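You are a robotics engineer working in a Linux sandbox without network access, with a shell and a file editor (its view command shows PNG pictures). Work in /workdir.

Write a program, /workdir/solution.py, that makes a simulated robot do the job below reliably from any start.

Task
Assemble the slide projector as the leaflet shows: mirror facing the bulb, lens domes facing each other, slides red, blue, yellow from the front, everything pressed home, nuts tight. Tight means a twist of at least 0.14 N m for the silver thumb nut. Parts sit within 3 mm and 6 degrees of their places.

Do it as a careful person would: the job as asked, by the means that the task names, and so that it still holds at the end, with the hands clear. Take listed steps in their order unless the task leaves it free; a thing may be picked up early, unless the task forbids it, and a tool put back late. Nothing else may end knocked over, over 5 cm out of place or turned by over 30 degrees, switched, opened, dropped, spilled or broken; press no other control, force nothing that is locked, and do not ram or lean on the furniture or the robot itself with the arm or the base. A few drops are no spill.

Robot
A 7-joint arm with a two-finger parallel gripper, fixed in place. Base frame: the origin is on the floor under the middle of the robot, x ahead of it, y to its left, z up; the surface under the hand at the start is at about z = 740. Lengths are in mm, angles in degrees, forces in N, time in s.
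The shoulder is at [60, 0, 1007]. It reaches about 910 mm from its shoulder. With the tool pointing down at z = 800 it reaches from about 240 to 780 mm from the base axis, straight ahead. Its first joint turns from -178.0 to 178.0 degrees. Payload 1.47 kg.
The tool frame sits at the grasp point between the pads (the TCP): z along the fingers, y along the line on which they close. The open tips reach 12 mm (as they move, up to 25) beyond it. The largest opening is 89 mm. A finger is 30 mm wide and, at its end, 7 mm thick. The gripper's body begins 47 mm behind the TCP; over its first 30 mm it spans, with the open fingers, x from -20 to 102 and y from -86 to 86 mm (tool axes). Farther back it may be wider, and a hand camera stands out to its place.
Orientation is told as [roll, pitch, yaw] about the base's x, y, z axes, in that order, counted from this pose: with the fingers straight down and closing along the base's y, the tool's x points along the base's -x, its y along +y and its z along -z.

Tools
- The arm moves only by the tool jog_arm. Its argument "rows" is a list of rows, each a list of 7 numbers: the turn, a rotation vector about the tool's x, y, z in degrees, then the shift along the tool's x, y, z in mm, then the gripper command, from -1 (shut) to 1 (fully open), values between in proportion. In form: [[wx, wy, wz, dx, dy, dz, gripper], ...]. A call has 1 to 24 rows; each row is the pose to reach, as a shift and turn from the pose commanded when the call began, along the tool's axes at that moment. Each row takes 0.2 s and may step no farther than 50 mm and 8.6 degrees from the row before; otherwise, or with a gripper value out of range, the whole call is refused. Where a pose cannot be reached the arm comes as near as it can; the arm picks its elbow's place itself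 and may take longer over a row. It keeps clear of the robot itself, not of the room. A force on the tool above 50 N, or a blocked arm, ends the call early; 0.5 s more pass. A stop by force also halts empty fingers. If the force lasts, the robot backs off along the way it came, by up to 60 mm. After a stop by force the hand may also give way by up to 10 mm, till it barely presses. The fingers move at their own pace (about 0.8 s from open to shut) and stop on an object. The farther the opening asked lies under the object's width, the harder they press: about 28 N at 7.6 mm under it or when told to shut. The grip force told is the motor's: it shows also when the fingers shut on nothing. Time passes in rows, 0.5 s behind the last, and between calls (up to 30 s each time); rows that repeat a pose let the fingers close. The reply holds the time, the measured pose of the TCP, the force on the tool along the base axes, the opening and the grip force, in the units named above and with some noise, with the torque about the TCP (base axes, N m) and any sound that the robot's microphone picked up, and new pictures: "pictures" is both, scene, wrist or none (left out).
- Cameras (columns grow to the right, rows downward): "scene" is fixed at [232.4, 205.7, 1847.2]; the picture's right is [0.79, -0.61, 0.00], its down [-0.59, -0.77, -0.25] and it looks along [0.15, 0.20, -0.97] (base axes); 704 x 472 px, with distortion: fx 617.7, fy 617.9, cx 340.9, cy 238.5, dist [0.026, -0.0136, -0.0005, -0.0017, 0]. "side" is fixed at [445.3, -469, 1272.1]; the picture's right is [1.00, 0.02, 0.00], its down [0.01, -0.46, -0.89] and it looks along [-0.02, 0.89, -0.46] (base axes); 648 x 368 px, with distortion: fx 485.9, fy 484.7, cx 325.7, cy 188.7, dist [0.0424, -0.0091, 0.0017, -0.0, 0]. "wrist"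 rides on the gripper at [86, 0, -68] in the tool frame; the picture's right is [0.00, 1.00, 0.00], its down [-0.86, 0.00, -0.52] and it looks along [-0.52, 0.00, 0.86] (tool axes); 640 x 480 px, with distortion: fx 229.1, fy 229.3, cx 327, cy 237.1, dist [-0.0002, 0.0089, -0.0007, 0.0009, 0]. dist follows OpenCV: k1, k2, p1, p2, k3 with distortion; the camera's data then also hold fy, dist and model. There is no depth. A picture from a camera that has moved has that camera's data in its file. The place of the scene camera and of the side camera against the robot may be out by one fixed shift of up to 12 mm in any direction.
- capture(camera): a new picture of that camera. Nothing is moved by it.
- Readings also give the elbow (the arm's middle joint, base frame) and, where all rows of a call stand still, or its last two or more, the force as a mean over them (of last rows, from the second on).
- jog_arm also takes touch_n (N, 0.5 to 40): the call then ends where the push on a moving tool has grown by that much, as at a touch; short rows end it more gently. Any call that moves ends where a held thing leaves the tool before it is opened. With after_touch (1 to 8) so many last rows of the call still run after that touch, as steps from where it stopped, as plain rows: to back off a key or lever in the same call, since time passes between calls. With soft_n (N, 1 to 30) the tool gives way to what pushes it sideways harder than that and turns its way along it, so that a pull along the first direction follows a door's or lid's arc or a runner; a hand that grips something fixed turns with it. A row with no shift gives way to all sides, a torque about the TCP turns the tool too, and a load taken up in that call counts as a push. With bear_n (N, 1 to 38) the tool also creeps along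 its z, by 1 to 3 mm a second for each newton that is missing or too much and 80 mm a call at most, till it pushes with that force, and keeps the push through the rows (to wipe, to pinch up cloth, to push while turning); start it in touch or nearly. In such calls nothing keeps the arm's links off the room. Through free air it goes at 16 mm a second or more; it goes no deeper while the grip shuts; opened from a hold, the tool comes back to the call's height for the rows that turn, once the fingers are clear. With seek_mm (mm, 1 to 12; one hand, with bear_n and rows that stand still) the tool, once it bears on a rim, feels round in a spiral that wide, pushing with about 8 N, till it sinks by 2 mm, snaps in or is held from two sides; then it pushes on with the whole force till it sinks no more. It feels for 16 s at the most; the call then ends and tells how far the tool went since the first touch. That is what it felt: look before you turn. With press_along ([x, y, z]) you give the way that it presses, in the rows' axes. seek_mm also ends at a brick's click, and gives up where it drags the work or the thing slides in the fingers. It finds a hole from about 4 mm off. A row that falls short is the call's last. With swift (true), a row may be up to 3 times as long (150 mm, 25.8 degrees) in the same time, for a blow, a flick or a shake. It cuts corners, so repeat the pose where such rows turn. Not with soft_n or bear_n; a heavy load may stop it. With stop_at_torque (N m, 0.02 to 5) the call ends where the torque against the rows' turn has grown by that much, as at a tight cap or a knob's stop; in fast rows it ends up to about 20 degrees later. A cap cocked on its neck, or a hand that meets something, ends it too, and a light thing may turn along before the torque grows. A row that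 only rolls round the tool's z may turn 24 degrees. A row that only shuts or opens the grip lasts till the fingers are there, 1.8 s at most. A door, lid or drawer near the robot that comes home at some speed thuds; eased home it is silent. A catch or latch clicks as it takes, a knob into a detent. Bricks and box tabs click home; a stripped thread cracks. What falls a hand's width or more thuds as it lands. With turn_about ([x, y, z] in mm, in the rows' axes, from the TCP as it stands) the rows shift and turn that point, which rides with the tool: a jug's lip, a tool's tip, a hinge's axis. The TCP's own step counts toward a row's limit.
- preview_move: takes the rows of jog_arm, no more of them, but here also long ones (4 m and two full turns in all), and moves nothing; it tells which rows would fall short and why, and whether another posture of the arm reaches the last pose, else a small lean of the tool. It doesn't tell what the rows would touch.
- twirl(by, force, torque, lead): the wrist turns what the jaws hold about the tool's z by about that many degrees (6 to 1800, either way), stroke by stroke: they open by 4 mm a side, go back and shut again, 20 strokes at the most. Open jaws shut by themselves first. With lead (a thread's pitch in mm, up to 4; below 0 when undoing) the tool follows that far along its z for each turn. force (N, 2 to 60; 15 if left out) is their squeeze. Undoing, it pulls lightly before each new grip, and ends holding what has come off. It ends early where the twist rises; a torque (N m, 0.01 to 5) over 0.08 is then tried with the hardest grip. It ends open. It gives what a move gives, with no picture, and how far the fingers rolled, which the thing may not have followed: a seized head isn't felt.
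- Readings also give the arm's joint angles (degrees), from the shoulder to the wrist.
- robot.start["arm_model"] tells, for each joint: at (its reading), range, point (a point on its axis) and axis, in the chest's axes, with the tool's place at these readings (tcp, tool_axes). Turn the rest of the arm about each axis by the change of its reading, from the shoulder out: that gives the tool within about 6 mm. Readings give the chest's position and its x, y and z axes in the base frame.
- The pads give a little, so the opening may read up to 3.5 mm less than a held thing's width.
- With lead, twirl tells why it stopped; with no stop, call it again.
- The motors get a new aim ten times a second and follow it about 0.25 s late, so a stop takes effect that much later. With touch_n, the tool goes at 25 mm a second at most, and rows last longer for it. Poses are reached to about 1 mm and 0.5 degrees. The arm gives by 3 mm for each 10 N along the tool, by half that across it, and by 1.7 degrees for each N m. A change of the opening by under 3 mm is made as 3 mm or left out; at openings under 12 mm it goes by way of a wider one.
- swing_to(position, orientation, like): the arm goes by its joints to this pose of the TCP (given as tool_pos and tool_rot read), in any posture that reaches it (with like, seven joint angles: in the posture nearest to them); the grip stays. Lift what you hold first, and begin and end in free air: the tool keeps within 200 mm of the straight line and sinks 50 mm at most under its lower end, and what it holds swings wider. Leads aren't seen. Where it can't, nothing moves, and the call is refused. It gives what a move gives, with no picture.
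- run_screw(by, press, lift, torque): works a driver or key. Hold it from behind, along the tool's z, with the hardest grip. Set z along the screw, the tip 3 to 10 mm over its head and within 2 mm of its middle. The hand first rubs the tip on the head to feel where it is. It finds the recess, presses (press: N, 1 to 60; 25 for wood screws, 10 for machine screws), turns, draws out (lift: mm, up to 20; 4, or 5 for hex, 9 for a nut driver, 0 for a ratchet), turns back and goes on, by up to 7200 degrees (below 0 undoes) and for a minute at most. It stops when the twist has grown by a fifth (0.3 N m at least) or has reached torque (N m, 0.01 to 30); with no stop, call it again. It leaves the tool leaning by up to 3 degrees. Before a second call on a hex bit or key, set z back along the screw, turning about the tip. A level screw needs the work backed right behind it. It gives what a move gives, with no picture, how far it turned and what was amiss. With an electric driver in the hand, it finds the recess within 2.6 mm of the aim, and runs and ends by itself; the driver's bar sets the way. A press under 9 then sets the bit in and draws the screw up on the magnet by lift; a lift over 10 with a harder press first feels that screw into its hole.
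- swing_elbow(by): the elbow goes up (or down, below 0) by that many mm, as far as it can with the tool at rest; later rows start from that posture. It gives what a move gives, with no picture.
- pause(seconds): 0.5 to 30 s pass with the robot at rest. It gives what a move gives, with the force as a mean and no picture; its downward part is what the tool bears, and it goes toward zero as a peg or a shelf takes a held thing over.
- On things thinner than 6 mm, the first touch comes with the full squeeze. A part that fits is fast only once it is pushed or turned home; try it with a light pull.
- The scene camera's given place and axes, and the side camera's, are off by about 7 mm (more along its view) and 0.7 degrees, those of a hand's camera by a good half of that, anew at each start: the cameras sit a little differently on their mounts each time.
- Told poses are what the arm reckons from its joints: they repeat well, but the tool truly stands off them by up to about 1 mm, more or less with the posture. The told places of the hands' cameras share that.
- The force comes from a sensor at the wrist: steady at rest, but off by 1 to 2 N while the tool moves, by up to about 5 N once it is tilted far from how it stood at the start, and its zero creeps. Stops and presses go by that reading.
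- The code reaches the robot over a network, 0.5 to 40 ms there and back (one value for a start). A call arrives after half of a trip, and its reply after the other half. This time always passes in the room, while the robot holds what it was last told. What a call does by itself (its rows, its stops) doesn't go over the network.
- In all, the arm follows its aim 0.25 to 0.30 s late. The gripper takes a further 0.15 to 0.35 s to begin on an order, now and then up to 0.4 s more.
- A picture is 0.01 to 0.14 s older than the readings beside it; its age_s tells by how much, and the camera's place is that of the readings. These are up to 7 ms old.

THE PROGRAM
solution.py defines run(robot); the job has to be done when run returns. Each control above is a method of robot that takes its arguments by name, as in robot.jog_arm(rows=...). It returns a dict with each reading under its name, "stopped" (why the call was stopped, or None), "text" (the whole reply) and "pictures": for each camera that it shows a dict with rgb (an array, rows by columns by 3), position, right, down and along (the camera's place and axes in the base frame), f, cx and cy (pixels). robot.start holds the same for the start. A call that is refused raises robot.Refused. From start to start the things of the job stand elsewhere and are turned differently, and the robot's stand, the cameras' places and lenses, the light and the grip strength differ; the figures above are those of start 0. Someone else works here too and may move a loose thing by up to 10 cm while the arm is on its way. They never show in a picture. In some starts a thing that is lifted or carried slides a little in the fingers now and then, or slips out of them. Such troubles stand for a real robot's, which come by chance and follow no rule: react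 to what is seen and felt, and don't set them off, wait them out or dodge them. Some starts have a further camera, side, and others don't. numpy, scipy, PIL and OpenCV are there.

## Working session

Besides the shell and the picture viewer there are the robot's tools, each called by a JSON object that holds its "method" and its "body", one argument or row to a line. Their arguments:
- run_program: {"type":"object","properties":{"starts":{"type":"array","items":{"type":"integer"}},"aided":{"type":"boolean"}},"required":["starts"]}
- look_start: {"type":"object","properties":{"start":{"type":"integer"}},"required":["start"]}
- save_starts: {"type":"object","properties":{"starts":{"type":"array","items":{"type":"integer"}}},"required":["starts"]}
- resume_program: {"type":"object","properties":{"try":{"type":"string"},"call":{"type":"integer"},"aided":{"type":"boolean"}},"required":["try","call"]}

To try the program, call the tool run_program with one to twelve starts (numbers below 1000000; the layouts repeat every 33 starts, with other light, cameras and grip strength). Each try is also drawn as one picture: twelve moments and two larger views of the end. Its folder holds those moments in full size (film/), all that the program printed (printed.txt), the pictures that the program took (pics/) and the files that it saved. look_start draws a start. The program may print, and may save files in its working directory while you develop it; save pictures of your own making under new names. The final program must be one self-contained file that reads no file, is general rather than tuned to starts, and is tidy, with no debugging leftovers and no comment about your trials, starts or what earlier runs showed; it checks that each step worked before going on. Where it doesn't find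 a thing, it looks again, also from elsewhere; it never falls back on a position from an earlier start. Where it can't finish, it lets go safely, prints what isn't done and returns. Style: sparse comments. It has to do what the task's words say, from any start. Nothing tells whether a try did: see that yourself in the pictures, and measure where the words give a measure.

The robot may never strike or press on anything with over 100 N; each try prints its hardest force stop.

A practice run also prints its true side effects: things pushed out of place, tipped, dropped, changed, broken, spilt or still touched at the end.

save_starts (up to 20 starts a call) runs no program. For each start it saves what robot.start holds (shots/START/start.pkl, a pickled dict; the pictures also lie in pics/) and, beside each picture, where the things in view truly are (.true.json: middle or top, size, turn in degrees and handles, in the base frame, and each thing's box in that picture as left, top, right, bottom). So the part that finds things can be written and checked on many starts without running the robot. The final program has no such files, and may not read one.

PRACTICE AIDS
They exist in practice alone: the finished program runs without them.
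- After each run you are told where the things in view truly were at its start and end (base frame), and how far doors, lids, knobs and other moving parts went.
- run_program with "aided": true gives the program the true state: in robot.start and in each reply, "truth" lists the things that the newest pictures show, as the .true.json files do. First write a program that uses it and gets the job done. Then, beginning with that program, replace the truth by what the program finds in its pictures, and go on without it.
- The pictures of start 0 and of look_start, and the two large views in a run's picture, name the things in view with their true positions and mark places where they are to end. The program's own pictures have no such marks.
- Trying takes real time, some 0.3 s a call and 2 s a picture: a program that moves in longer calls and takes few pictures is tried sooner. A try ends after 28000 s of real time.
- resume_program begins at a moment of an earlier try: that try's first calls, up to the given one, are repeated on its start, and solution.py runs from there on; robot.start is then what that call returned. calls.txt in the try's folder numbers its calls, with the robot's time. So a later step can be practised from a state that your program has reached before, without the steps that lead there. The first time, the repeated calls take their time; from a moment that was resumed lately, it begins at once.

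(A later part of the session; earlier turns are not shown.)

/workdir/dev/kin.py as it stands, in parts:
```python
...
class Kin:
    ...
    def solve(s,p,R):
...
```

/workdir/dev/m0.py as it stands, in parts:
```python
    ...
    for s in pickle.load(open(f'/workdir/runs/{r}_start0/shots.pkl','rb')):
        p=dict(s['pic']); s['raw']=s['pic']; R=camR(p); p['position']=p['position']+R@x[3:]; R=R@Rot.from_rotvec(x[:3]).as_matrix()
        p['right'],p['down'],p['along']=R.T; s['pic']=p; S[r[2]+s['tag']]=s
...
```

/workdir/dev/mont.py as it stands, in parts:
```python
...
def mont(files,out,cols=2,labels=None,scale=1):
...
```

View /tmp/a.png

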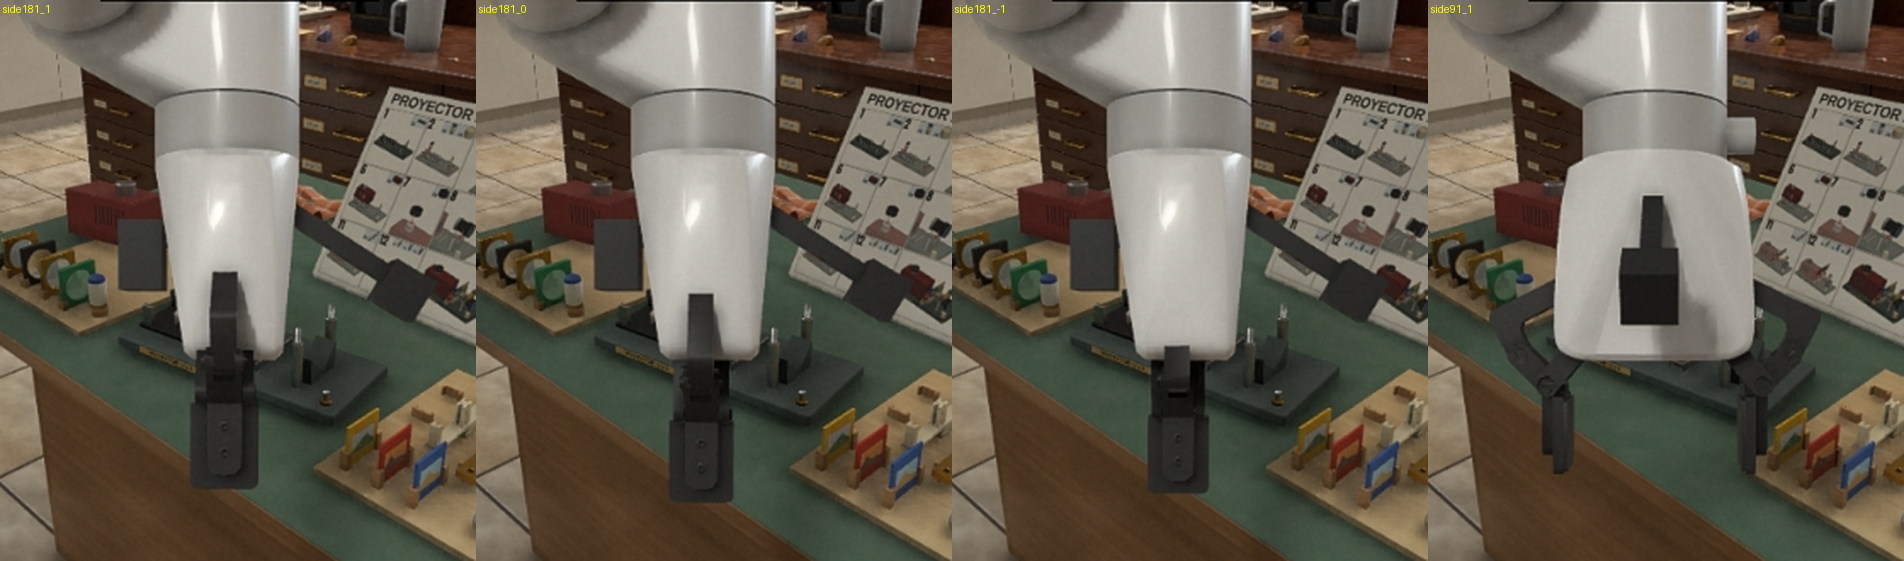

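View /tmp/b.png

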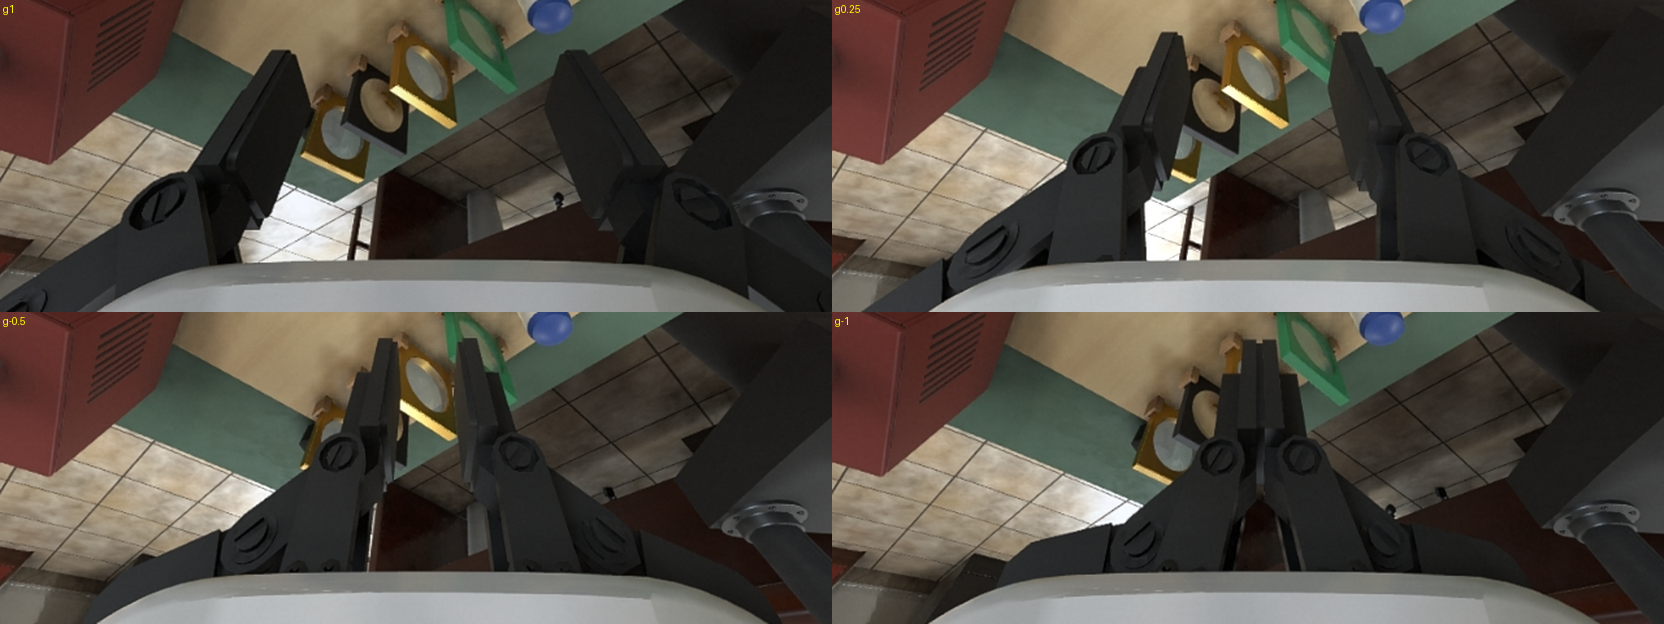

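```bash
mkdir -p /workdir/src; cd /workdir; cat > src/a_geom.py <<'E'
"""Assembles the slide projector.

Every part has a solid model that is fitted to the hand camera's pictures.
Grips are chosen by reach and clearance, and each part is pushed home by feel.
Lengths are in mm, angles in degrees, forces in N.
"""
import itertools
from functools import cached_property, lru_cache

import cv2
import numpy as np
from scipy.spatial.transform import Rotation

X, Y, Z = np.eye(3)
norm = np.linalg.norm


# ---------------------------------------------------------------- poses

def rot(axis, angle):
    return cv2.Rodrigues(np.asarray(axis, float) * np.radians(angle))[0]


def rotvec(R):
    return Rotation.from_matrix(R).as_rotvec(degrees=True)


def pose(p=(0, 0, 0), R=None):
    T = np.eye(4)
    T[:3, 3] = p
    if R is not None:
        T[:3, :3] = R
    return T


def inv(T):
    return pose(-T[:3, :3].T @ T[:3, 3], T[:3, :3].T)


def apply(T, points):
    return np.asarray(points, float) @ T[:3, :3].T + T[:3, 3]


def shifted(T, by):
    return pose(T[:3, 3] + by, T[:3, :3])


def turned(T, R, about):
    return pose(about + R @ (T[:3, 3] - about), R @ T[:3, :3])


def unit(v):
    return v / np.maximum(norm(v, axis=-1, keepdims=True), 1e-9)


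def heading(v):
    return np.degrees(np.arctan2(v[1], v[0]))


def wrap(angle):
    return (angle + 180) % 360 - 180


def angle_between(a, b):
    return np.degrees(np.arccos(np.clip(unit(a) @ unit(b), -1, 1)))


def aligning(a, b):
    """The smallest rotation that takes direction a to direction b."""
    return rot(unit(np.cross(a, b)), angle_between(a, b))


def orthonormal(M):
    u, _, v = np.linalg.svd(M)
    return u @ v


# ---------------------------------------------------------------- solid models

# Colour of a top face, and how much darker and brighter the material may look.
MATERIALS = {
    'table': ((78, 104, 84), 0.55, 1.3),
    'wood': ((178, 154, 112), 0.5, 1.2),
    'rack': ((150, 108, 72), 0.5, 1.15),
    'iron': ((70, 78, 76), 0.35, 1.35),
    'black': ((48, 46, 46), 0.3, 1.5),
    'steel': ((170, 170, 168), 0.5, 1.6),
    'cream': ((190, 182, 152), 0.55, 1.2),
    'brass': ((140, 98, 24), 0.45, 1.7),
    'maroon': ((100, 40, 36), 0.5, 1.4),
    'green': ((40, 120, 72), 0.45, 1.4),
    'red': ((160, 30, 28), 0.5, 1.3),
    'blue': ((40, 70, 145), 0.45, 1.4),
    'yellow': ((175, 145, 20), 0.55, 1.3),
    'paper': ((160, 156, 144), 0.6, 1.3),
    'glass': ((130, 130, 115), 0.6, 1.3),
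    'hole': ((40, 34, 28), 0.4, 2.0),
}
MATERIAL = {name: i for i, name in enumerate(MATERIALS)}
COLOURS = np.array([m[0] for m in MATERIALS.values()], float)


def solid(material, x, y, z, axis=-1, edges=True):
    """A box, or the cylinder along `axis` inside it. A lone number is a half size."""
    span = np.array([sorted(s) if np.ndim(s) else (-s, s) for s in (x, y, z)], float)
    return span.mean(1), np.diff(span)[:, 0] / 2, axis, MATERIAL[material], edges


def rod(material, radius, z, x=0, y=0, edges=True):
    return solid(material, (x - radius, x + radius), (y - radius, y + radius), z, 2, edges)


def spread(half, step):
    n = max(1, int(round(2 * half / step)))
    return ((np.arange(n) + 0.5) / n * 2 - 1) * half


class Shape:
    def __init__(self, solids, step=3.0):
        self.centre, self.half, self.axis, self.material, self.crisp = map(np.array, zip(*solids))
        self.step = step
        self.round = np.flatnonzero(self.axis >= 0)
        self.radial = 1 - np.eye(3)[self.axis[self.round]]
        self.radius = (self.half[self.round] * self.radial).max(1, initial=0)
        low, high = (self.centre - self.half).min(0), (self.centre + self.half).max(0)
        self.middle, self.size = (low + high) / 2, high - low
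        self.reach = norm(self.size) / 2

    def depths(self, points):
        """Signed distance of each point from each solid."""
        rel = points[:, None] - self.centre
        q = np.abs(rel) - self.half
        out = norm(np.maximum(q, 0), axis=2) + np.minimum(q.max(2), 0)
        if len(self.round):
            side = norm(rel[:, self.round] * self.radial, axis=2) - self.radius
            end = (q[:, self.round] * (1 - self.radial)).sum(2)
            out[:, self.round] = (np.hypot(np.maximum(side, 0), np.maximum(end, 0))
                                  + np.minimum(np.maximum(side, end), 0))
        return out

    def cast(self, origin, rays):
        """Where rays from one origin first hit: ray parameter, material and normal."""
        rel = origin - self.centre
        slope = 1 / np.where(np.abs(rays) < 1e-9, 1e-9, rays)
        near, far = 0, np.inf
        for k in range(3):
            mid = -slope[:, k, None] * rel[:, k]
            half = np.abs(slope[:, k, None]) * self.half[:, k]
            near, far = np.maximum(near, mid - half), np.minimum(far, mid + half)
        if len(self.round):
            flat = rel[self.round] * self.radial
            a, b = rays ** 2 @ self.radial.T + 1e-12, rays @ flat.T
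            disc = b * b - a * ((flat ** 2).sum(1) - self.radius ** 2)
            root = np.where(disc > 0, np.sqrt(np.abs(disc)), -np.inf)
            near[:, self.round] = np.maximum(near[:, self.round], (-b - root) / a)
            far[:, self.round] = np.minimum(far[:, self.round], (root - b) / a)
        near[near >= far] = np.inf
        i = near.argmin(1)
        t = near[np.arange(len(rays)), i]
        local = (rel[i] + np.minimum(t, 1e3)[:, None] * rays) / self.half[i]
        face = np.eye(3)[np.abs(local).argmax(1)]
        mantle = (self.axis[i] >= 0) & (np.abs(local[np.arange(len(i)), self.axis[i]]) < 0.999)
        face[mantle] = 1 - np.eye(3)[self.axis[i][mantle]]
        return t, self.material[i], unit(face * local)

    def rim(self, i, step):
        n = max(8, int(2 * np.pi * self.half[i, self.axis[i] - 1] / step))
        angles = np.arange(n) * 2 * np.pi / n
        return np.roll(np.c_[0 * angles, np.cos(angles), np.sin(angles)], self.axis[i], 1)

    @cached_property
    def creases(self):
        """Points on the outer edges: place, tangent, outward direction and solid."""
        rows = []
        for i in np.flatnonzero(self.crisp):
            c, h, axes = self.centre[i], self.half[i], np.eye(3)
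            if self.axis[i] >= 0:
                for end, out in itertools.product((-1, 1), self.rim(i, self.step)):
                    along = end * axes[self.axis[i]]
                    rows.append((c + h * (along + out), along, out, i))
                continue
            for k, s, t in itertools.product(range(3), (-1, 1), (-1, 1)):
                a, b = s * axes[k - 1], t * axes[k - 2]
                if h[k] > 0.5:
                    rows += [(c + h * (a + b) + u * axes[k], a, b, i)
                             for u in spread(h[k], max(self.step, h[k] / 25))]
        P, A, B, owner = map(np.array, zip(*rows))
        keep = np.ones(len(P), bool)
        for s, t in ((1, 1), (1, -1), (-1, 1)):
            keep &= self.depths(P + 0.02 * (s * A + t * B)).min(1) > 0
        return P[keep], np.cross(A, B)[keep], (A + B)[keep], owner[keep]

    def edges(self, eye):
        """The creases, and the cylinders' outlines as seen from `eye`."""
        rows = [self.creases]
        for i, radial, r in zip(self.round, self.radial, self.radius):
            to_eye = (eye - self.centre[i]) * radial
            along = 1 - radial
            length = self.half[i] @ along
            if self.crisp[i] and length > 1 and norm(to_eye) > r:
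                u = spread(length, self.step)[:, None]
                for side in (-1, 1):
                    out = rot(along, side * np.degrees(np.arccos(r / norm(to_eye)))) @ unit(to_eye)
                    rows.append((self.centre[i] + r * out + u * along, along + 0 * u, out + 0 * u,
                                 np.full(len(u), i)))
        return [np.concatenate(column) for column in zip(*rows)]

    @cached_property
    def skin(self):
        """Points all over the outer surface, for clearance checks."""
        step, rows = max(3.0, self.step), []
        for i, (c, h) in enumerate(zip(self.centre, self.half)):
            ticks = [np.linspace(-s, s, int(2 * s / step) + 2) for s in h]
            for k in range(3) if self.axis[i] < 0 else [self.axis[i]]:
                grid = np.meshgrid(*[t[[0, -1]] if j == k else t for j, t in enumerate(ticks)])
                rows.append(c + np.stack(grid, -1).reshape(-1, 3))
            if self.axis[i] >= 0:
                along = np.eye(3)[self.axis[i]]
                rows += [c + h * self.rim(i, step) + u * along for u in ticks[self.axis[i]]]
        points = np.concatenate(rows)
        depth = np.concatenate([self.depths(p).min(1) for p in np.array_split(points, 20)])
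        return points[np.abs(depth) < 0.01]


def channel(material, x, y, side, gap, wall, lip, z, cap=None):
    """An upright U at (x, y) that opens toward -side * y and takes a plate 2 * gap thick."""
    solids = []
    for m, span in [(material, z)] if cap is None else [(material, (z[0], z[1] - 0.6)), (cap, (z[1] - 0.6, z[1]))]:
        solids.append(solid(m, (x - gap - wall, x + gap + wall), (y, y + side * wall), span))
        solids += [solid(m, (x + s * gap, x + s * (gap + wall)), (y - side * lip, y), span) for s in (-1, 1)]
    return solids


E
cat > dev/models_p.py <<'E'
P0=dict(bed_x=160,bed_y=68,bed_z=16,pl_x0=-149,pl_x1=3,pl_y=35,pl_z=20,s0=-138,s1=-68,s2=-40,s3=-12,ch_y=28.6,ch_gap=4.6,ch_wall=3,ch_lip=4.4,ch_z=51.5,
 so_x=-103,so_r=11.5,so_z=37.5,so_ri=6.3,ga_x=28.3,ga_gap=8.4,ga_wall=3,ga_y=40,ga_z=30,ga_yi=30.5,ga_z2=28,st_x=94,st_y=37,po_r=6,po_z=77.7,st_r=2.8,st_z=96,
 pin_x=140,pin_y=-50,co_r=6.5,co_z=24,pin_r=2.5,pin_z=35,
 pt_x=4,pt_y=28,pt_z=60,pt_r=22,pt_c=32,
 ho_x=77.5,ho_y=38.5,ho_z=78,ci_x=-29.5,ci_r=16,ci_z=96,
 cw_r=20.5,cw_z=17,kn_r=14,kn_z=18,nu_r=11,nu_z=12,nu_ri=3.6,
 bu_r=12,bu_z0=20,bu_z1=47,bu_z2=53,bu_rb=6,bu_rc=9,bu_zc=14,
 sp_x=11,sp_y=46,sp_z0=0,sp_z=8,sp_h=37,sp_r=4,sl_x=1.5,sl_y=25,sl_z=50,
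 ca_x=8,ca_y=89,ca_fy=30,ca_z0=12,ca_z1=15,ca_z=43,ca_p=58,ca_h=25.6,ca_gap=2.1,ca_wall=2.8,ca_lip=4.5,
 ba_r0=23,ba_r1=20.5,ba_r2=25.5,ba_x0=-34,ba_x1=-24,ba_x2=8,ba_x3=34,
 lb_x=125,lb_y=125,lb_y0=-75,lb_x0=-95,lb_x1=-45,lb_x2=5,lb_x3=55,lb_xb=102,lr_gap=4.6,lr_y=28.6,lr_wall=3,lr_lip=4.4,lr_z=22,lh_r=9,lh_z=22,
 rb_x=125,rb_y=135,rb_y0=-90,rb_x0=-100,rb_x1=-60,rb_x2=-20,rr_gap=2.1,rr_y=25.6,rr_wall=3,rr_lip=4.5,rr_z=22,
 rs_x=0,rs_y=-10,rs_dy=21,rs_hx=20,rs_hy=3,rs_z=17,rc_x=-97,rc_y=45,rc_dy=30.5,rc_gap=8.5,rc_wall=3,rc_lip=4,rc_z=19,rv_x=30,rv_y=90,rv_hx=14,rv_hy=14,rv_z=18)
def models(P):
    class p: pass
    p.__dict__
    for k,v in P.items(): setattr(p,k,v)
    M={}
    b=[solid('iron',p.bed_x,p.bed_y,(0,p.bed_z)),solid('black',(p.pl_x0,p.pl_x1),p.pl_y,(p.bed_z,p.pl_z)),
       rod('cream',p.so_r,(p.pl_z,p.so_z),p.so_x),rod('hole',p.so_ri,(p.so_z,p.so_z+.05),p.so_x),
       solid('iron',(80,108),28,(16,30),edges=False),
       rod('brass',p.co_r,(p.bed_z,p.co_z),p.pin_x,p.pin_y),rod('steel',p.pin_r,(p.co_z,p.pin_z),p.pin_x,p.pin_y)]
    for s in (-1,1):
        for x in (p.s0,p.s1,p.s2,p.s3): b+=channel('black',x,s*p.ch_y,s,p.ch_gap,p.ch_wall,p.ch_lip,(p.pl_z,p.ch_z),'steel')
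        gx=(p.ga_x+s*p.ga_gap,p.ga_x+s*(p.ga_gap+p.ga_wall)); cy=(s*p.ga_yi,s*(p.ga_yi+p.ga_wall)); cx=(p.ga_x-p.ga_gap,p.ga_x+p.ga_gap)
        b+=[solid('iron',gx,p.ga_y,(p.bed_z,p.ga_z-.6)),solid('steel',gx,p.ga_y,(p.ga_z-.6,p.ga_z)),
            solid('iron',cx,cy,(p.bed_z,p.ga_z2-.6)),solid('steel',cx,cy,(p.ga_z2-.6,p.ga_z2)),
            solid('iron',(80,108),(s*14,s*28),(30,50),edges=False),
            rod('iron',p.po_r,(p.bed_z,p.po_z-.6),p.st_x,s*p.st_y),rod('steel',p.po_r,(p.po_z-.6,p.po_z),p.st_x,s*p.st_y),rod('steel',p.st_r,(p.po_z,p.st_z),p.st_x,s*p.st_y)]
    M['bed']=Shape(b)
    def plate(m,faces): return Shape([solid(m,p.pt_x,p.pt_y,(0,p.pt_z))]+[solid('glass',(s*p.pt_x,s*(p.pt_x+.05)),p.pt_r,(p.pt_c-p.pt_r,p.pt_c+p.pt_r),0) for s in faces])
    M['lens']=plate('brass',(-1,1)); M['filter']=plate('green',(-1,1)); M['mirror']=plate('black',(1,))
    M['house']=Shape([solid('maroon',p.ho_x,p.ho_y,(0,p.ho_z)),rod('maroon',p.ci_r,(p.ho_z,p.ci_z-1),p.ci_x),rod('steel',p.ci_r,(p.ci_z-1,p.ci_z),p.ci_x)])
    M['cowl']=Shape([rod('black',p.cw_r,(0,p.cw_z))],2)
    M['knob']=Shape([rod('cream',p.kn_r,(0,p.kn_z))],2)
    M['nut']=Shape([rod('steel',p.nu_r,(0,p.nu_z)),rod('hole',p.nu_ri,(p.nu_z,p.nu_z+.05))],1.5)
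    M['bulb']=Shape([rod('brass',p.bu_rb,(0,p.bu_zc)),rod('brass',p.bu_rc,(p.bu_zc,p.bu_z0)),rod('cream',p.bu_r,(p.bu_z0,p.bu_z1)),rod('blue',p.bu_r,(p.bu_z1,p.bu_z2))],2)
    M['strap']=Shape([solid('brass',p.sp_x,p.sp_y,(p.sp_z0,p.sp_z))]+[rod('hole',p.sp_r,(p.sp_z,p.sp_z+.05),0,s*p.sp_h) for s in (-1,1)],2)
    for c in ('red','blue','yellow'): M[c]=Shape([solid(c,p.sl_x,p.sl_y,(0,p.sl_z))],2)
    c=[solid('cream',p.ca_x,p.ca_fy,(0,p.ca_z0)),solid('cream',p.ca_x,p.ca_y,(p.ca_z0,p.ca_z1))]
    for y in (-p.ca_p,0,p.ca_p):
        for s in (-1,1): c+=channel('cream',0,y+s*p.ca_h,s,p.ca_gap,p.ca_wall,p.ca_lip,(p.ca_z1,p.ca_z))
    M['carrier']=Shape(c)
    M['barrel']=Shape([solid('steel',(p.ba_x0,p.ba_x1),p.ba_r0,p.ba_r0,0),solid('black',(p.ba_x1,p.ba_x2),p.ba_r1,p.ba_r1,0),solid('black',(p.ba_x2,p.ba_x3),p.ba_r2,p.ba_r2,0)])
    l=[solid('wood',p.lb_x,p.lb_y,(0,9)),rod('rack',p.lh_r,(9,p.lh_z),p.lb_xb,p.lb_y0)]
    for x in (p.lb_x0,p.lb_x1,p.lb_x2,p.lb_x3):
        for s in (-1,1): l+=channel('rack',x,p.lb_y0+s*p.lr_y,s,p.lr_gap,p.lr_wall,p.lr_lip,(9,p.lr_z))
    M['left']=Shape(l,4)
    r=[solid('wood',p.rb_x,p.rb_y,(0,9)),solid('rack',(p.rv_x-p.rv_hx,p.rv_x+p.rv_hx),(p.rv_y-p.rv_hy,p.rv_y+p.rv_hy),(9,p.rv_z))]
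    for s in (-1,1):
        for x in (p.rb_x0,p.rb_x1,p.rb_x2): r+=channel('rack',x,p.rb_y0+s*p.rr_y,s,p.rr_gap,p.rr_wall,p.rr_lip,(9,p.rr_z))
        r+=channel('rack',p.rc_x,p.rc_y+s*p.rc_dy,s,p.rc_gap,p.rc_wall,p.rc_lip,(9,p.rc_z))
        r.append(solid('rack',(p.rs_x-p.rs_hx,p.rs_x+p.rs_hx),(p.rs_y+s*p.rs_dy-p.rs_hy,p.rs_y+s*p.rs_dy+p.rs_hy),(9,p.rs_z)))
    M['right']=Shape(r,4)
    return M
E
cat > src/c_view.py <<'E'
# ---------------------------------------------------------------- pictures

def tip_length(width):
    """How far the finger tips reach beyond the TCP at an opening."""
    return np.sqrt(55 ** 2 - (width / 2 - 9) ** 2) - 30


@lru_cache(None)
def hand_shape(width):
    h, tip = width / 2, tip_length(width)
    solids = [solid('black', 25, 52, (-90, -47)), solid('black', 38, 52, (-190, -90)),
              solid('black', (-57, -25), 22, (-120, -78))]
    for s in (-1, 1):
        solids += [solid('black', 15, (s * h, s * (h + 7)), (tip - 39, tip)),
                   solid('black', 8, (s * (h + 7), s * (h + 13)), (tip - 39, tip - 7)),
                   solid('black', 15, (s * h, s * (h + 17)), (tip - 70, tip - 39)),
                   solid('black', 10, (s * (h + 10), s * (h + 30)), (tip - 70, tip - 48)),
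                   solid('black', 10, (s * (h + 10), s * (h + 42)), (tip - 88, tip - 60))]
    return Shape(solids)


class Body:
    def __init__(self, name, shape, T=None):
        self.name, self.shape, self.T = name, shape, T

    @property
    def middle(self):
        return apply(self.T, self.shape.middle)

    def at(self, T):
        return Body(self.name, self.shape, T)


def to_lab(rgb):
    lab = cv2.cvtColor(np.clip(rgb / 255, 0, 1).astype(np.float32).reshape(-1, 1, 3), cv2.COLOR_RGB2Lab)
    return lab.reshape(rgb.shape) * np.float32([1, 1.3, 1.3])


def sample(image, uv):
    flat = uv.reshape(-1, 2).astype(np.float32)
    padded = np.resize(flat, (len(flat) // 1024 + 1, 1024, 2))
    values = cv2.remap(image, padded, None, cv2.INTER_LINEAR, borderMode=cv2.BORDER_REPLICATE)
    return values.reshape(-1, *image.shape[2:])[:len(flat)].reshape(uv.shape[:-1] + image.shape[2:])


class Camera:
    """What is learnt about a camera: its offset from the told place, and its colour gain."""

    def __init__(self):
        self.offset = np.eye(4)
        self.gain = np.ones(3)


class View:
    def __init__(self, picture, camera, tool=None, width=0):
        self.rgb, self.camera, self.tool = picture['rgb'], camera, tool
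        axes = np.array([picture['right'], picture['down'], picture['along']]).T
        self.told = pose(picture['position'], orthonormal(axes))
        self.slack = np.eye(4)
        self.focal = np.array([picture['f'], picture.get('fy', picture['f'])])
        self.centre = np.array([picture['cx'], picture['cy']])
        self.dist = np.array(picture.get('dist', np.zeros(5)), float)
        self.hand = None if tool is None else Body('hand', hand_shape(round(width)), tool)

    @property
    def T(self):
        return self.told @ self.camera.offset @ self.slack

    @property
    def eye(self):
        return self.T[:3, 3]

    @cached_property
    def lab(self):
        return cv2.GaussianBlur(to_lab(self.rgb), (0, 0), 0.6)

    def project(self, points):
        local = apply(inv(self.T), points)
        depth = np.maximum(local[..., 2], 1)
        x, y = np.clip(local[..., 0] / depth, -3, 3), np.clip(local[..., 1] / depth, -3, 3)
        k1, k2, p1, p2 = self.dist[:4]
        r2 = x * x + y * y
        scale = 1 + r2 * (k1 + r2 * k2) + 2 * (p1 * y + p2 * x)
        return np.stack([x * scale + p2 * r2, y * scale + p1 * r2], -1) * self.focal + self.centre, depth

    def rays(self, uv):
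        flat = ((np.asarray(uv, float) - self.centre) / self.focal).reshape(-1, 1, 2)
        xy = cv2.undistortPoints(flat, np.eye(3), self.dist)[:, 0]
        return np.c_[xy, np.ones(len(xy))] @ self.T[:3, :3].T

    def on_plane(self, uv, z):
        rays = self.rays(uv)
        return self.eye + rays * ((z - self.eye[2]) / np.minimum(rays[:, 2], -1e-3))[:, None]

    @cached_property
    def clear(self):
        """1 where the picture is not covered by the hand."""
        h, w = self.rgb.shape[:2]
        mask = np.zeros((h, w), np.uint8)
        if self.hand is not None:
            corners = np.array(list(itertools.product((-1, 1), repeat=3)))
            for c, half in zip(self.hand.shape.centre, self.hand.shape.half):
                if c[2] > -90:
                    uv = self.project(apply(self.tool, c + corners * half))[0]
                    cv2.fillConvexPoly(mask, cv2.convexHull(np.int32(np.round(uv))), 1)
            mask = cv2.dilate(mask, np.ones((7, 7), np.uint8))
        mask[:4] = mask[-4:] = mask[:, :4] = mask[:, -4:] = 1
        return np.float32(1 - mask)

    def trace(self, targets, bodies, floor):
        """Casts rays at the targets: share of the way to the first hit, its material and shade."""
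        rays = targets - self.eye
        t = np.where(rays[:, 2] < 0, (floor - 0.5 - self.eye[2]) / np.minimum(rays[:, 2], -1e-6), 1e6)
        material, up = np.full(len(rays), MATERIAL['table']), np.ones(len(rays))
        directions = unit(rays)
        for body in bodies:
            to_body = body.middle - self.eye
            along = directions @ to_body
            near = np.flatnonzero(to_body @ to_body - along * np.abs(along) < body.shape.reach ** 2)
            if len(near):
                hit, m, normal = body.shape.cast(apply(inv(body.T), self.eye), rays[near] @ body.T[:3, :3])
                first = hit < t[near]
                i = near[first]
                t[i], material[i], up[i] = hit[first], m[first], normal[first] @ body.T[2, :3]
        return t, material, 0.68 + 0.32 * np.clip(up, -0.5, 1)


class Outline:
    """The edges of a body that show in a view, with the colours due on either side."""

    def __init__(self, body, view, others, floor):
        self.view = view
        P, tangent, out, owner = body.shape.edges(apply(inv(body.T), view.eye))
        R, scene = body.T[:3, :3], [body, *others]
        world = apply(body.T, P)
        uv, depth = view.project(world)
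        across = np.cross(tangent @ R.T, unit(world - view.eye))
        keep = np.flatnonzero((sample(view.clear, uv) > 0.99) & (depth > 25) & (norm(across, axis=1) > 0.2))
        keep = keep[view.trace(world[keep] + 0.05 * out[keep] @ R.T, scene, floor - 3)[0] > 1 - 1.0 / depth[keep]]
        self.points, self.tangent, self.owner = P[keep], tangent[keep], owner[keep]
        step = unit(across[keep]) * (depth[keep] / view.focal[0])[:, None]
        self.sides, colours = [], []
        for side in (-1, 1):
            _, material, shade = view.trace(world[keep] + side * 1.2 * step, scene, floor)
            self.sides.append(material)
            colours.append(COLOURS[material] * shade[:, None] * view.camera.gain)
        self.step = step @ R
        self.change = to_lab(colours[1]) - to_lab(colours[0]) if len(keep) else np.zeros((0, 3))

    def locate(self, T):
        """Image places of the edge points, and the normals there."""
        view = self.view
        uv, _ = view.project(apply(T, self.points))
        along = unit(view.project(apply(T, self.points + 0.3 * self.tangent))[0] - uv)
        normal = along[:, ::-1] * (1, -1)
        side = ((view.project(apply(T, self.points + self.step))[0] - uv) * normal).sum(1)
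        return uv, normal * np.where(side < 0, -1, 1)[:, None]

    def measure(self, T, reach):
        """For each edge point: normal, distance in pixels to the picture's edge, and weight."""
        uv, normal = self.locate(T)
        offsets = np.arange(-reach - 1.5, reach + 1.6, 0.5)
        line = uv[:, None] + offsets[:, None] * normal[:, None]
        aside = normal[:, None, ::-1] * (1, -1)
        profile = sum(sample(self.view.lab, line + k * aside) for k in (-1, 0, 1)) / 3
        slope = profile[:, 2:] - profile[:, :-2]
        size = norm(slope, axis=2)
        signed = np.einsum('nkc,nc->nk', slope, unit(self.change))
        distinct = (self.sides[0] != self.sides[1]) & (norm(self.change, axis=1) > 8)
        response = np.where(distinct[:, None], size * np.clip(0.4 + signed / (size + 1e-6), 0, 1), 0.7 * size)
        mid, before, after = response[:, 1:-1], response[:, :-2], response[:, 2:]
        peaks = np.sqrt(mid) * ((mid >= before) & (mid > after)) * np.exp(-(offsets[2:-2] / reach) ** 2)
        n, k = np.arange(len(uv)), peaks.argmax(1)
        curve = np.minimum(before[n, k] + after[n, k] - 2 * mid[n, k], -1e-6)
        miss = offsets[2:-2][k] + np.clip(0.25 * (before[n, k] - after[n, k]) / curve, -0.25, 0.25)
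        strength = mid[n, k] * (peaks[n, k] > 0)
        return normal, miss, strength ** 2 / (strength ** 2 + 9)


E
cat > dev/dimfit.py <<'E'
import sys,pickle,json,os
for f in ('src/a_geom.py','src/c_view.py','dev/models_p.py'): exec(open('/workdir/'+f).read())
from PIL import Image
sys.path.insert(0,'/workdir/dev'); from mont import mont
np.set_printoptions(precision=2,suppress=True,linewidth=160)
cam=Camera(); x=np.load('/workdir/dev/he0.npy'); cam.offset=pose(x[3:],Rotation.from_rotvec(x[:3]).as_matrix())
V={}
for r in ['003','004','005','006']:
    for s in pickle.load(open(f'/workdir/runs/{r}_start0/shots.pkl','rb')):
        if not s['tag'].startswith('leaf'): V[r[2]+s['tag']]=View(s['pic'],cam,pose(s['p'],s['R']),88.8)
P=dict(P0)
def U(x,y,z,yaw): return pose((x,y,z),rot(Z,yaw))
def mid(c,R,m): return pose(np.array(c)-R@np.array(m),R)
poses={'bed':U(444,421,740,-34.4),'left':U(205,566,740,-45)@pose((-55,75,0)),'right':U(591,189,740,-44)@pose((60,90,0)),
 'mirror':U(134,636,749,-45),'lens':U(99,672,749,-45),'lens2':U(170,601,749,-45),'filter':U(205,566,749,-45),
 'house':mid((217,828,795),rot(Z,143)@rot(Y,5),(0,0,48)),'carrier':U(691,278,749,-42),'red':U(591,189,749,-44),'blue':U(620,161,749,-44),'yellow':U(562,217,749,-44),
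 'barrel':pose((785,251,774),rot(Z,-44)@rot(Y,-4)),'strap':U(690,205,757,-44),'bulb':U(238,532,751,0),'knob':U(751,106,749,0),'nut':U(663,113,749,0),'nut2':U(702,75,749,0),
 'cowl':mid((65,702,756),rot(Z,-45)@rot(Y,-16),(0,0,10.5))}
if os.path.exists('/workdir/dev/dim.pkl'):
    P1,poses,cam.offset,sl=pickle.load(open('/workdir/dev/dim.pkl','rb')); P.update(P1)
    for k in sl: V[k].slack=sl[k]
def bodies(M): return {k:Body(k,M[k.rstrip('2')],T) for k,T in poses.items()}
def overlay(v,B,names=None,s=4,box=None):
    im=cv2.resize(v.rgb,None,fx=s,fy=s,interpolation=cv2.INTER_CUBIC); im=(255*(im/255)**0.8).astype('u1'); allu=[]
    for k,b in B.items():
        if names and k not in names: continue
        o=Outline(b,v,[c for c in B.values() if c is not b],740)
        if not len(o.points): continue
        uv,_=o.locate(b.T); allu.append(uv)
        for u in (uv+.5)*s-.5: cv2.circle(im,tuple(np.int32(np.round(u*16))),16,(255,0,255),-1,cv2.LINE_AA,4)
    if box:
        c=np.concatenate(allu); c=(c.min(0)+c.max(0))/2*s
        return Image.fromarray(im).crop((int(c[0]-box[0]/2),int(c[1]-box[1]/2),int(c[0]+box[0]/2),int(c[1]+box[1]/2)))
    return Image.fromarray(im)
def step(reach,free=True,maxd=330):
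    M=models(P); B=bodies(M); keys=list(P); dM={}
    for k in keys:
        M2=models({**P,k:P[k]+0.01}); dM[k]={n:((M2[n].centre-M[n].centre)*100,(M2[n].half-M[n].half)*100) for n in M if np.abs(M2[n].centre-M[n].centre).max()+np.abs(M2[n].half-M[n].half).max()>1e-9}
    nb,nv=len(B),len(V); N=6*(1+nb+nv)+len(keys); H=np.zeros((N,N)); g=np.zeros(N); rs={}
    for vi,(vn,v) in enumerate(V.items()):
        for bi,(bn,b) in enumerate(B.items()):
            if bn=='cowl' and vn in ('5cowl','5hoB'): continue
            if norm(b.middle-v.eye)>maxd+(b.shape.reach if bn in('left','right') else 0): continue
            o=Outline(b,v,[c for c in B.values() if c is not b],740)
            if len(o.points)<8: continue
            n,m,w=o.measure(b.T,reach); W=apply(b.T,o.points); L=apply(inv(v.T),W)
            a=n*v.focal/L[:,2:]; gc=np.c_[a,-(a*L[:,:2]).sum(1)/L[:,2]]; gw=gc@v.T[:3,:3].T
            J=np.zeros((len(m),N)); Jc=-np.c_[gc,np.radians(np.cross(L,gc))]
            J[:,:6]=Jc; J[:,6+6*nb+6*vi:][:,:6]=Jc; J[:,6+6*bi:][:,:6]=np.c_[gw,np.radians(np.cross(W-b.T[:3,3],gw))]
            xi=(o.points-b.shape.centre[o.owner])/b.shape.half[o.owner]; gb=gw@b.T[:3,:3]
            for ki,k in enumerate(keys):
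                d=dM[k].get(bn.rstrip('2'))
                if d is not None and free: J[:,N-len(keys)+ki]=((d[0][o.owner]+d[1][o.owner]*xi)*gb).sum(1)
            w=w/(1+(m/(reach*0.3))**2)*0.3
            nz=np.flatnonzero(np.abs(J).sum(0)); Jn=J[:,nz]
            H[np.ix_(nz,nz)]+=Jn.T@(Jn*w[:,None]); g[nz]+=Jn.T@(w*m); rs.setdefault(bn,[]).append(np.abs(m[w>0.05]))
    pr=np.r_[[1/25]*3,[4]*3,np.tile([.05]*3+[.05]*3,nb),np.tile([1/.4**2]*3+[1/.08**2]*3,nv),[1.0]*len(keys)]
    for vi,v in enumerate(V.values()):
        i=6+6*nb+6*vi; g[i:i+6]-=pr[i:i+6]*np.r_[v.slack[:3,3],rotvec(v.slack[:3,:3])]
    for bi,(bn,b) in enumerate(B.items()):
        i=6+6*bi
        if bn not in ('house','cowl','barrel'):
            e=rotvec(aligning(b.T[:3,2],Z)); pr[i+3:i+5]=100; g[i+3:i+5]+=100*e[:2]
        z={'bed':740,'left':740,'right':740,'bulb':751,'strap':757,'house':None,'cowl':None,'barrel':None}.get(bn,749)
        if z: pr[i+2]=50; g[i+2]+=50*(z-b.T[2,3])
    d=np.linalg.solve(H+np.diag(pr),g)
    E=lambda r:rot(unit(r),norm(r))
    cam.offset=cam.offset@pose(d[:3],E(d[3:6]))
    for bi,k in enumerate(B): e=d[6+6*bi:][:6]; poses[k]=pose(poses[k][:3,3]+e[:3],E(e[3:])@poses[k][:3,:3])
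    for vi,v in enumerate(V.values()): e=d[6+6*nb+6*vi:][:6]; v.slack=v.slack@pose(e[:3],E(e[3:]))
    for ki,k in enumerate(keys): P[k]+=d[N-len(keys)+ki]
    print(reach,' '.join(f'{k}:{np.median(np.concatenate(r)):.2f}' for k,r in rs.items()),flush=True)
def save(): pickle.dump((P,poses,cam.offset,{k:v.slack for k,v in V.items()}),open('/workdir/dev/dim.pkl','wb'))
E
cat > /tmp/t.py <<'E'
exec(open('/workdir/dev/dimfit.py').read())
B=bodies(models(P))
mont([overlay(V[t],B,s=1.5).crop((0,0,960,560)) for t in ['3bed','5plC','6caD','6hoC']],'/tmp/a.png',2)
E
time python3 /tmp/t.py
```

```text
real	0m3.414s
user	0m2.812s
sys	0m0.381s
```

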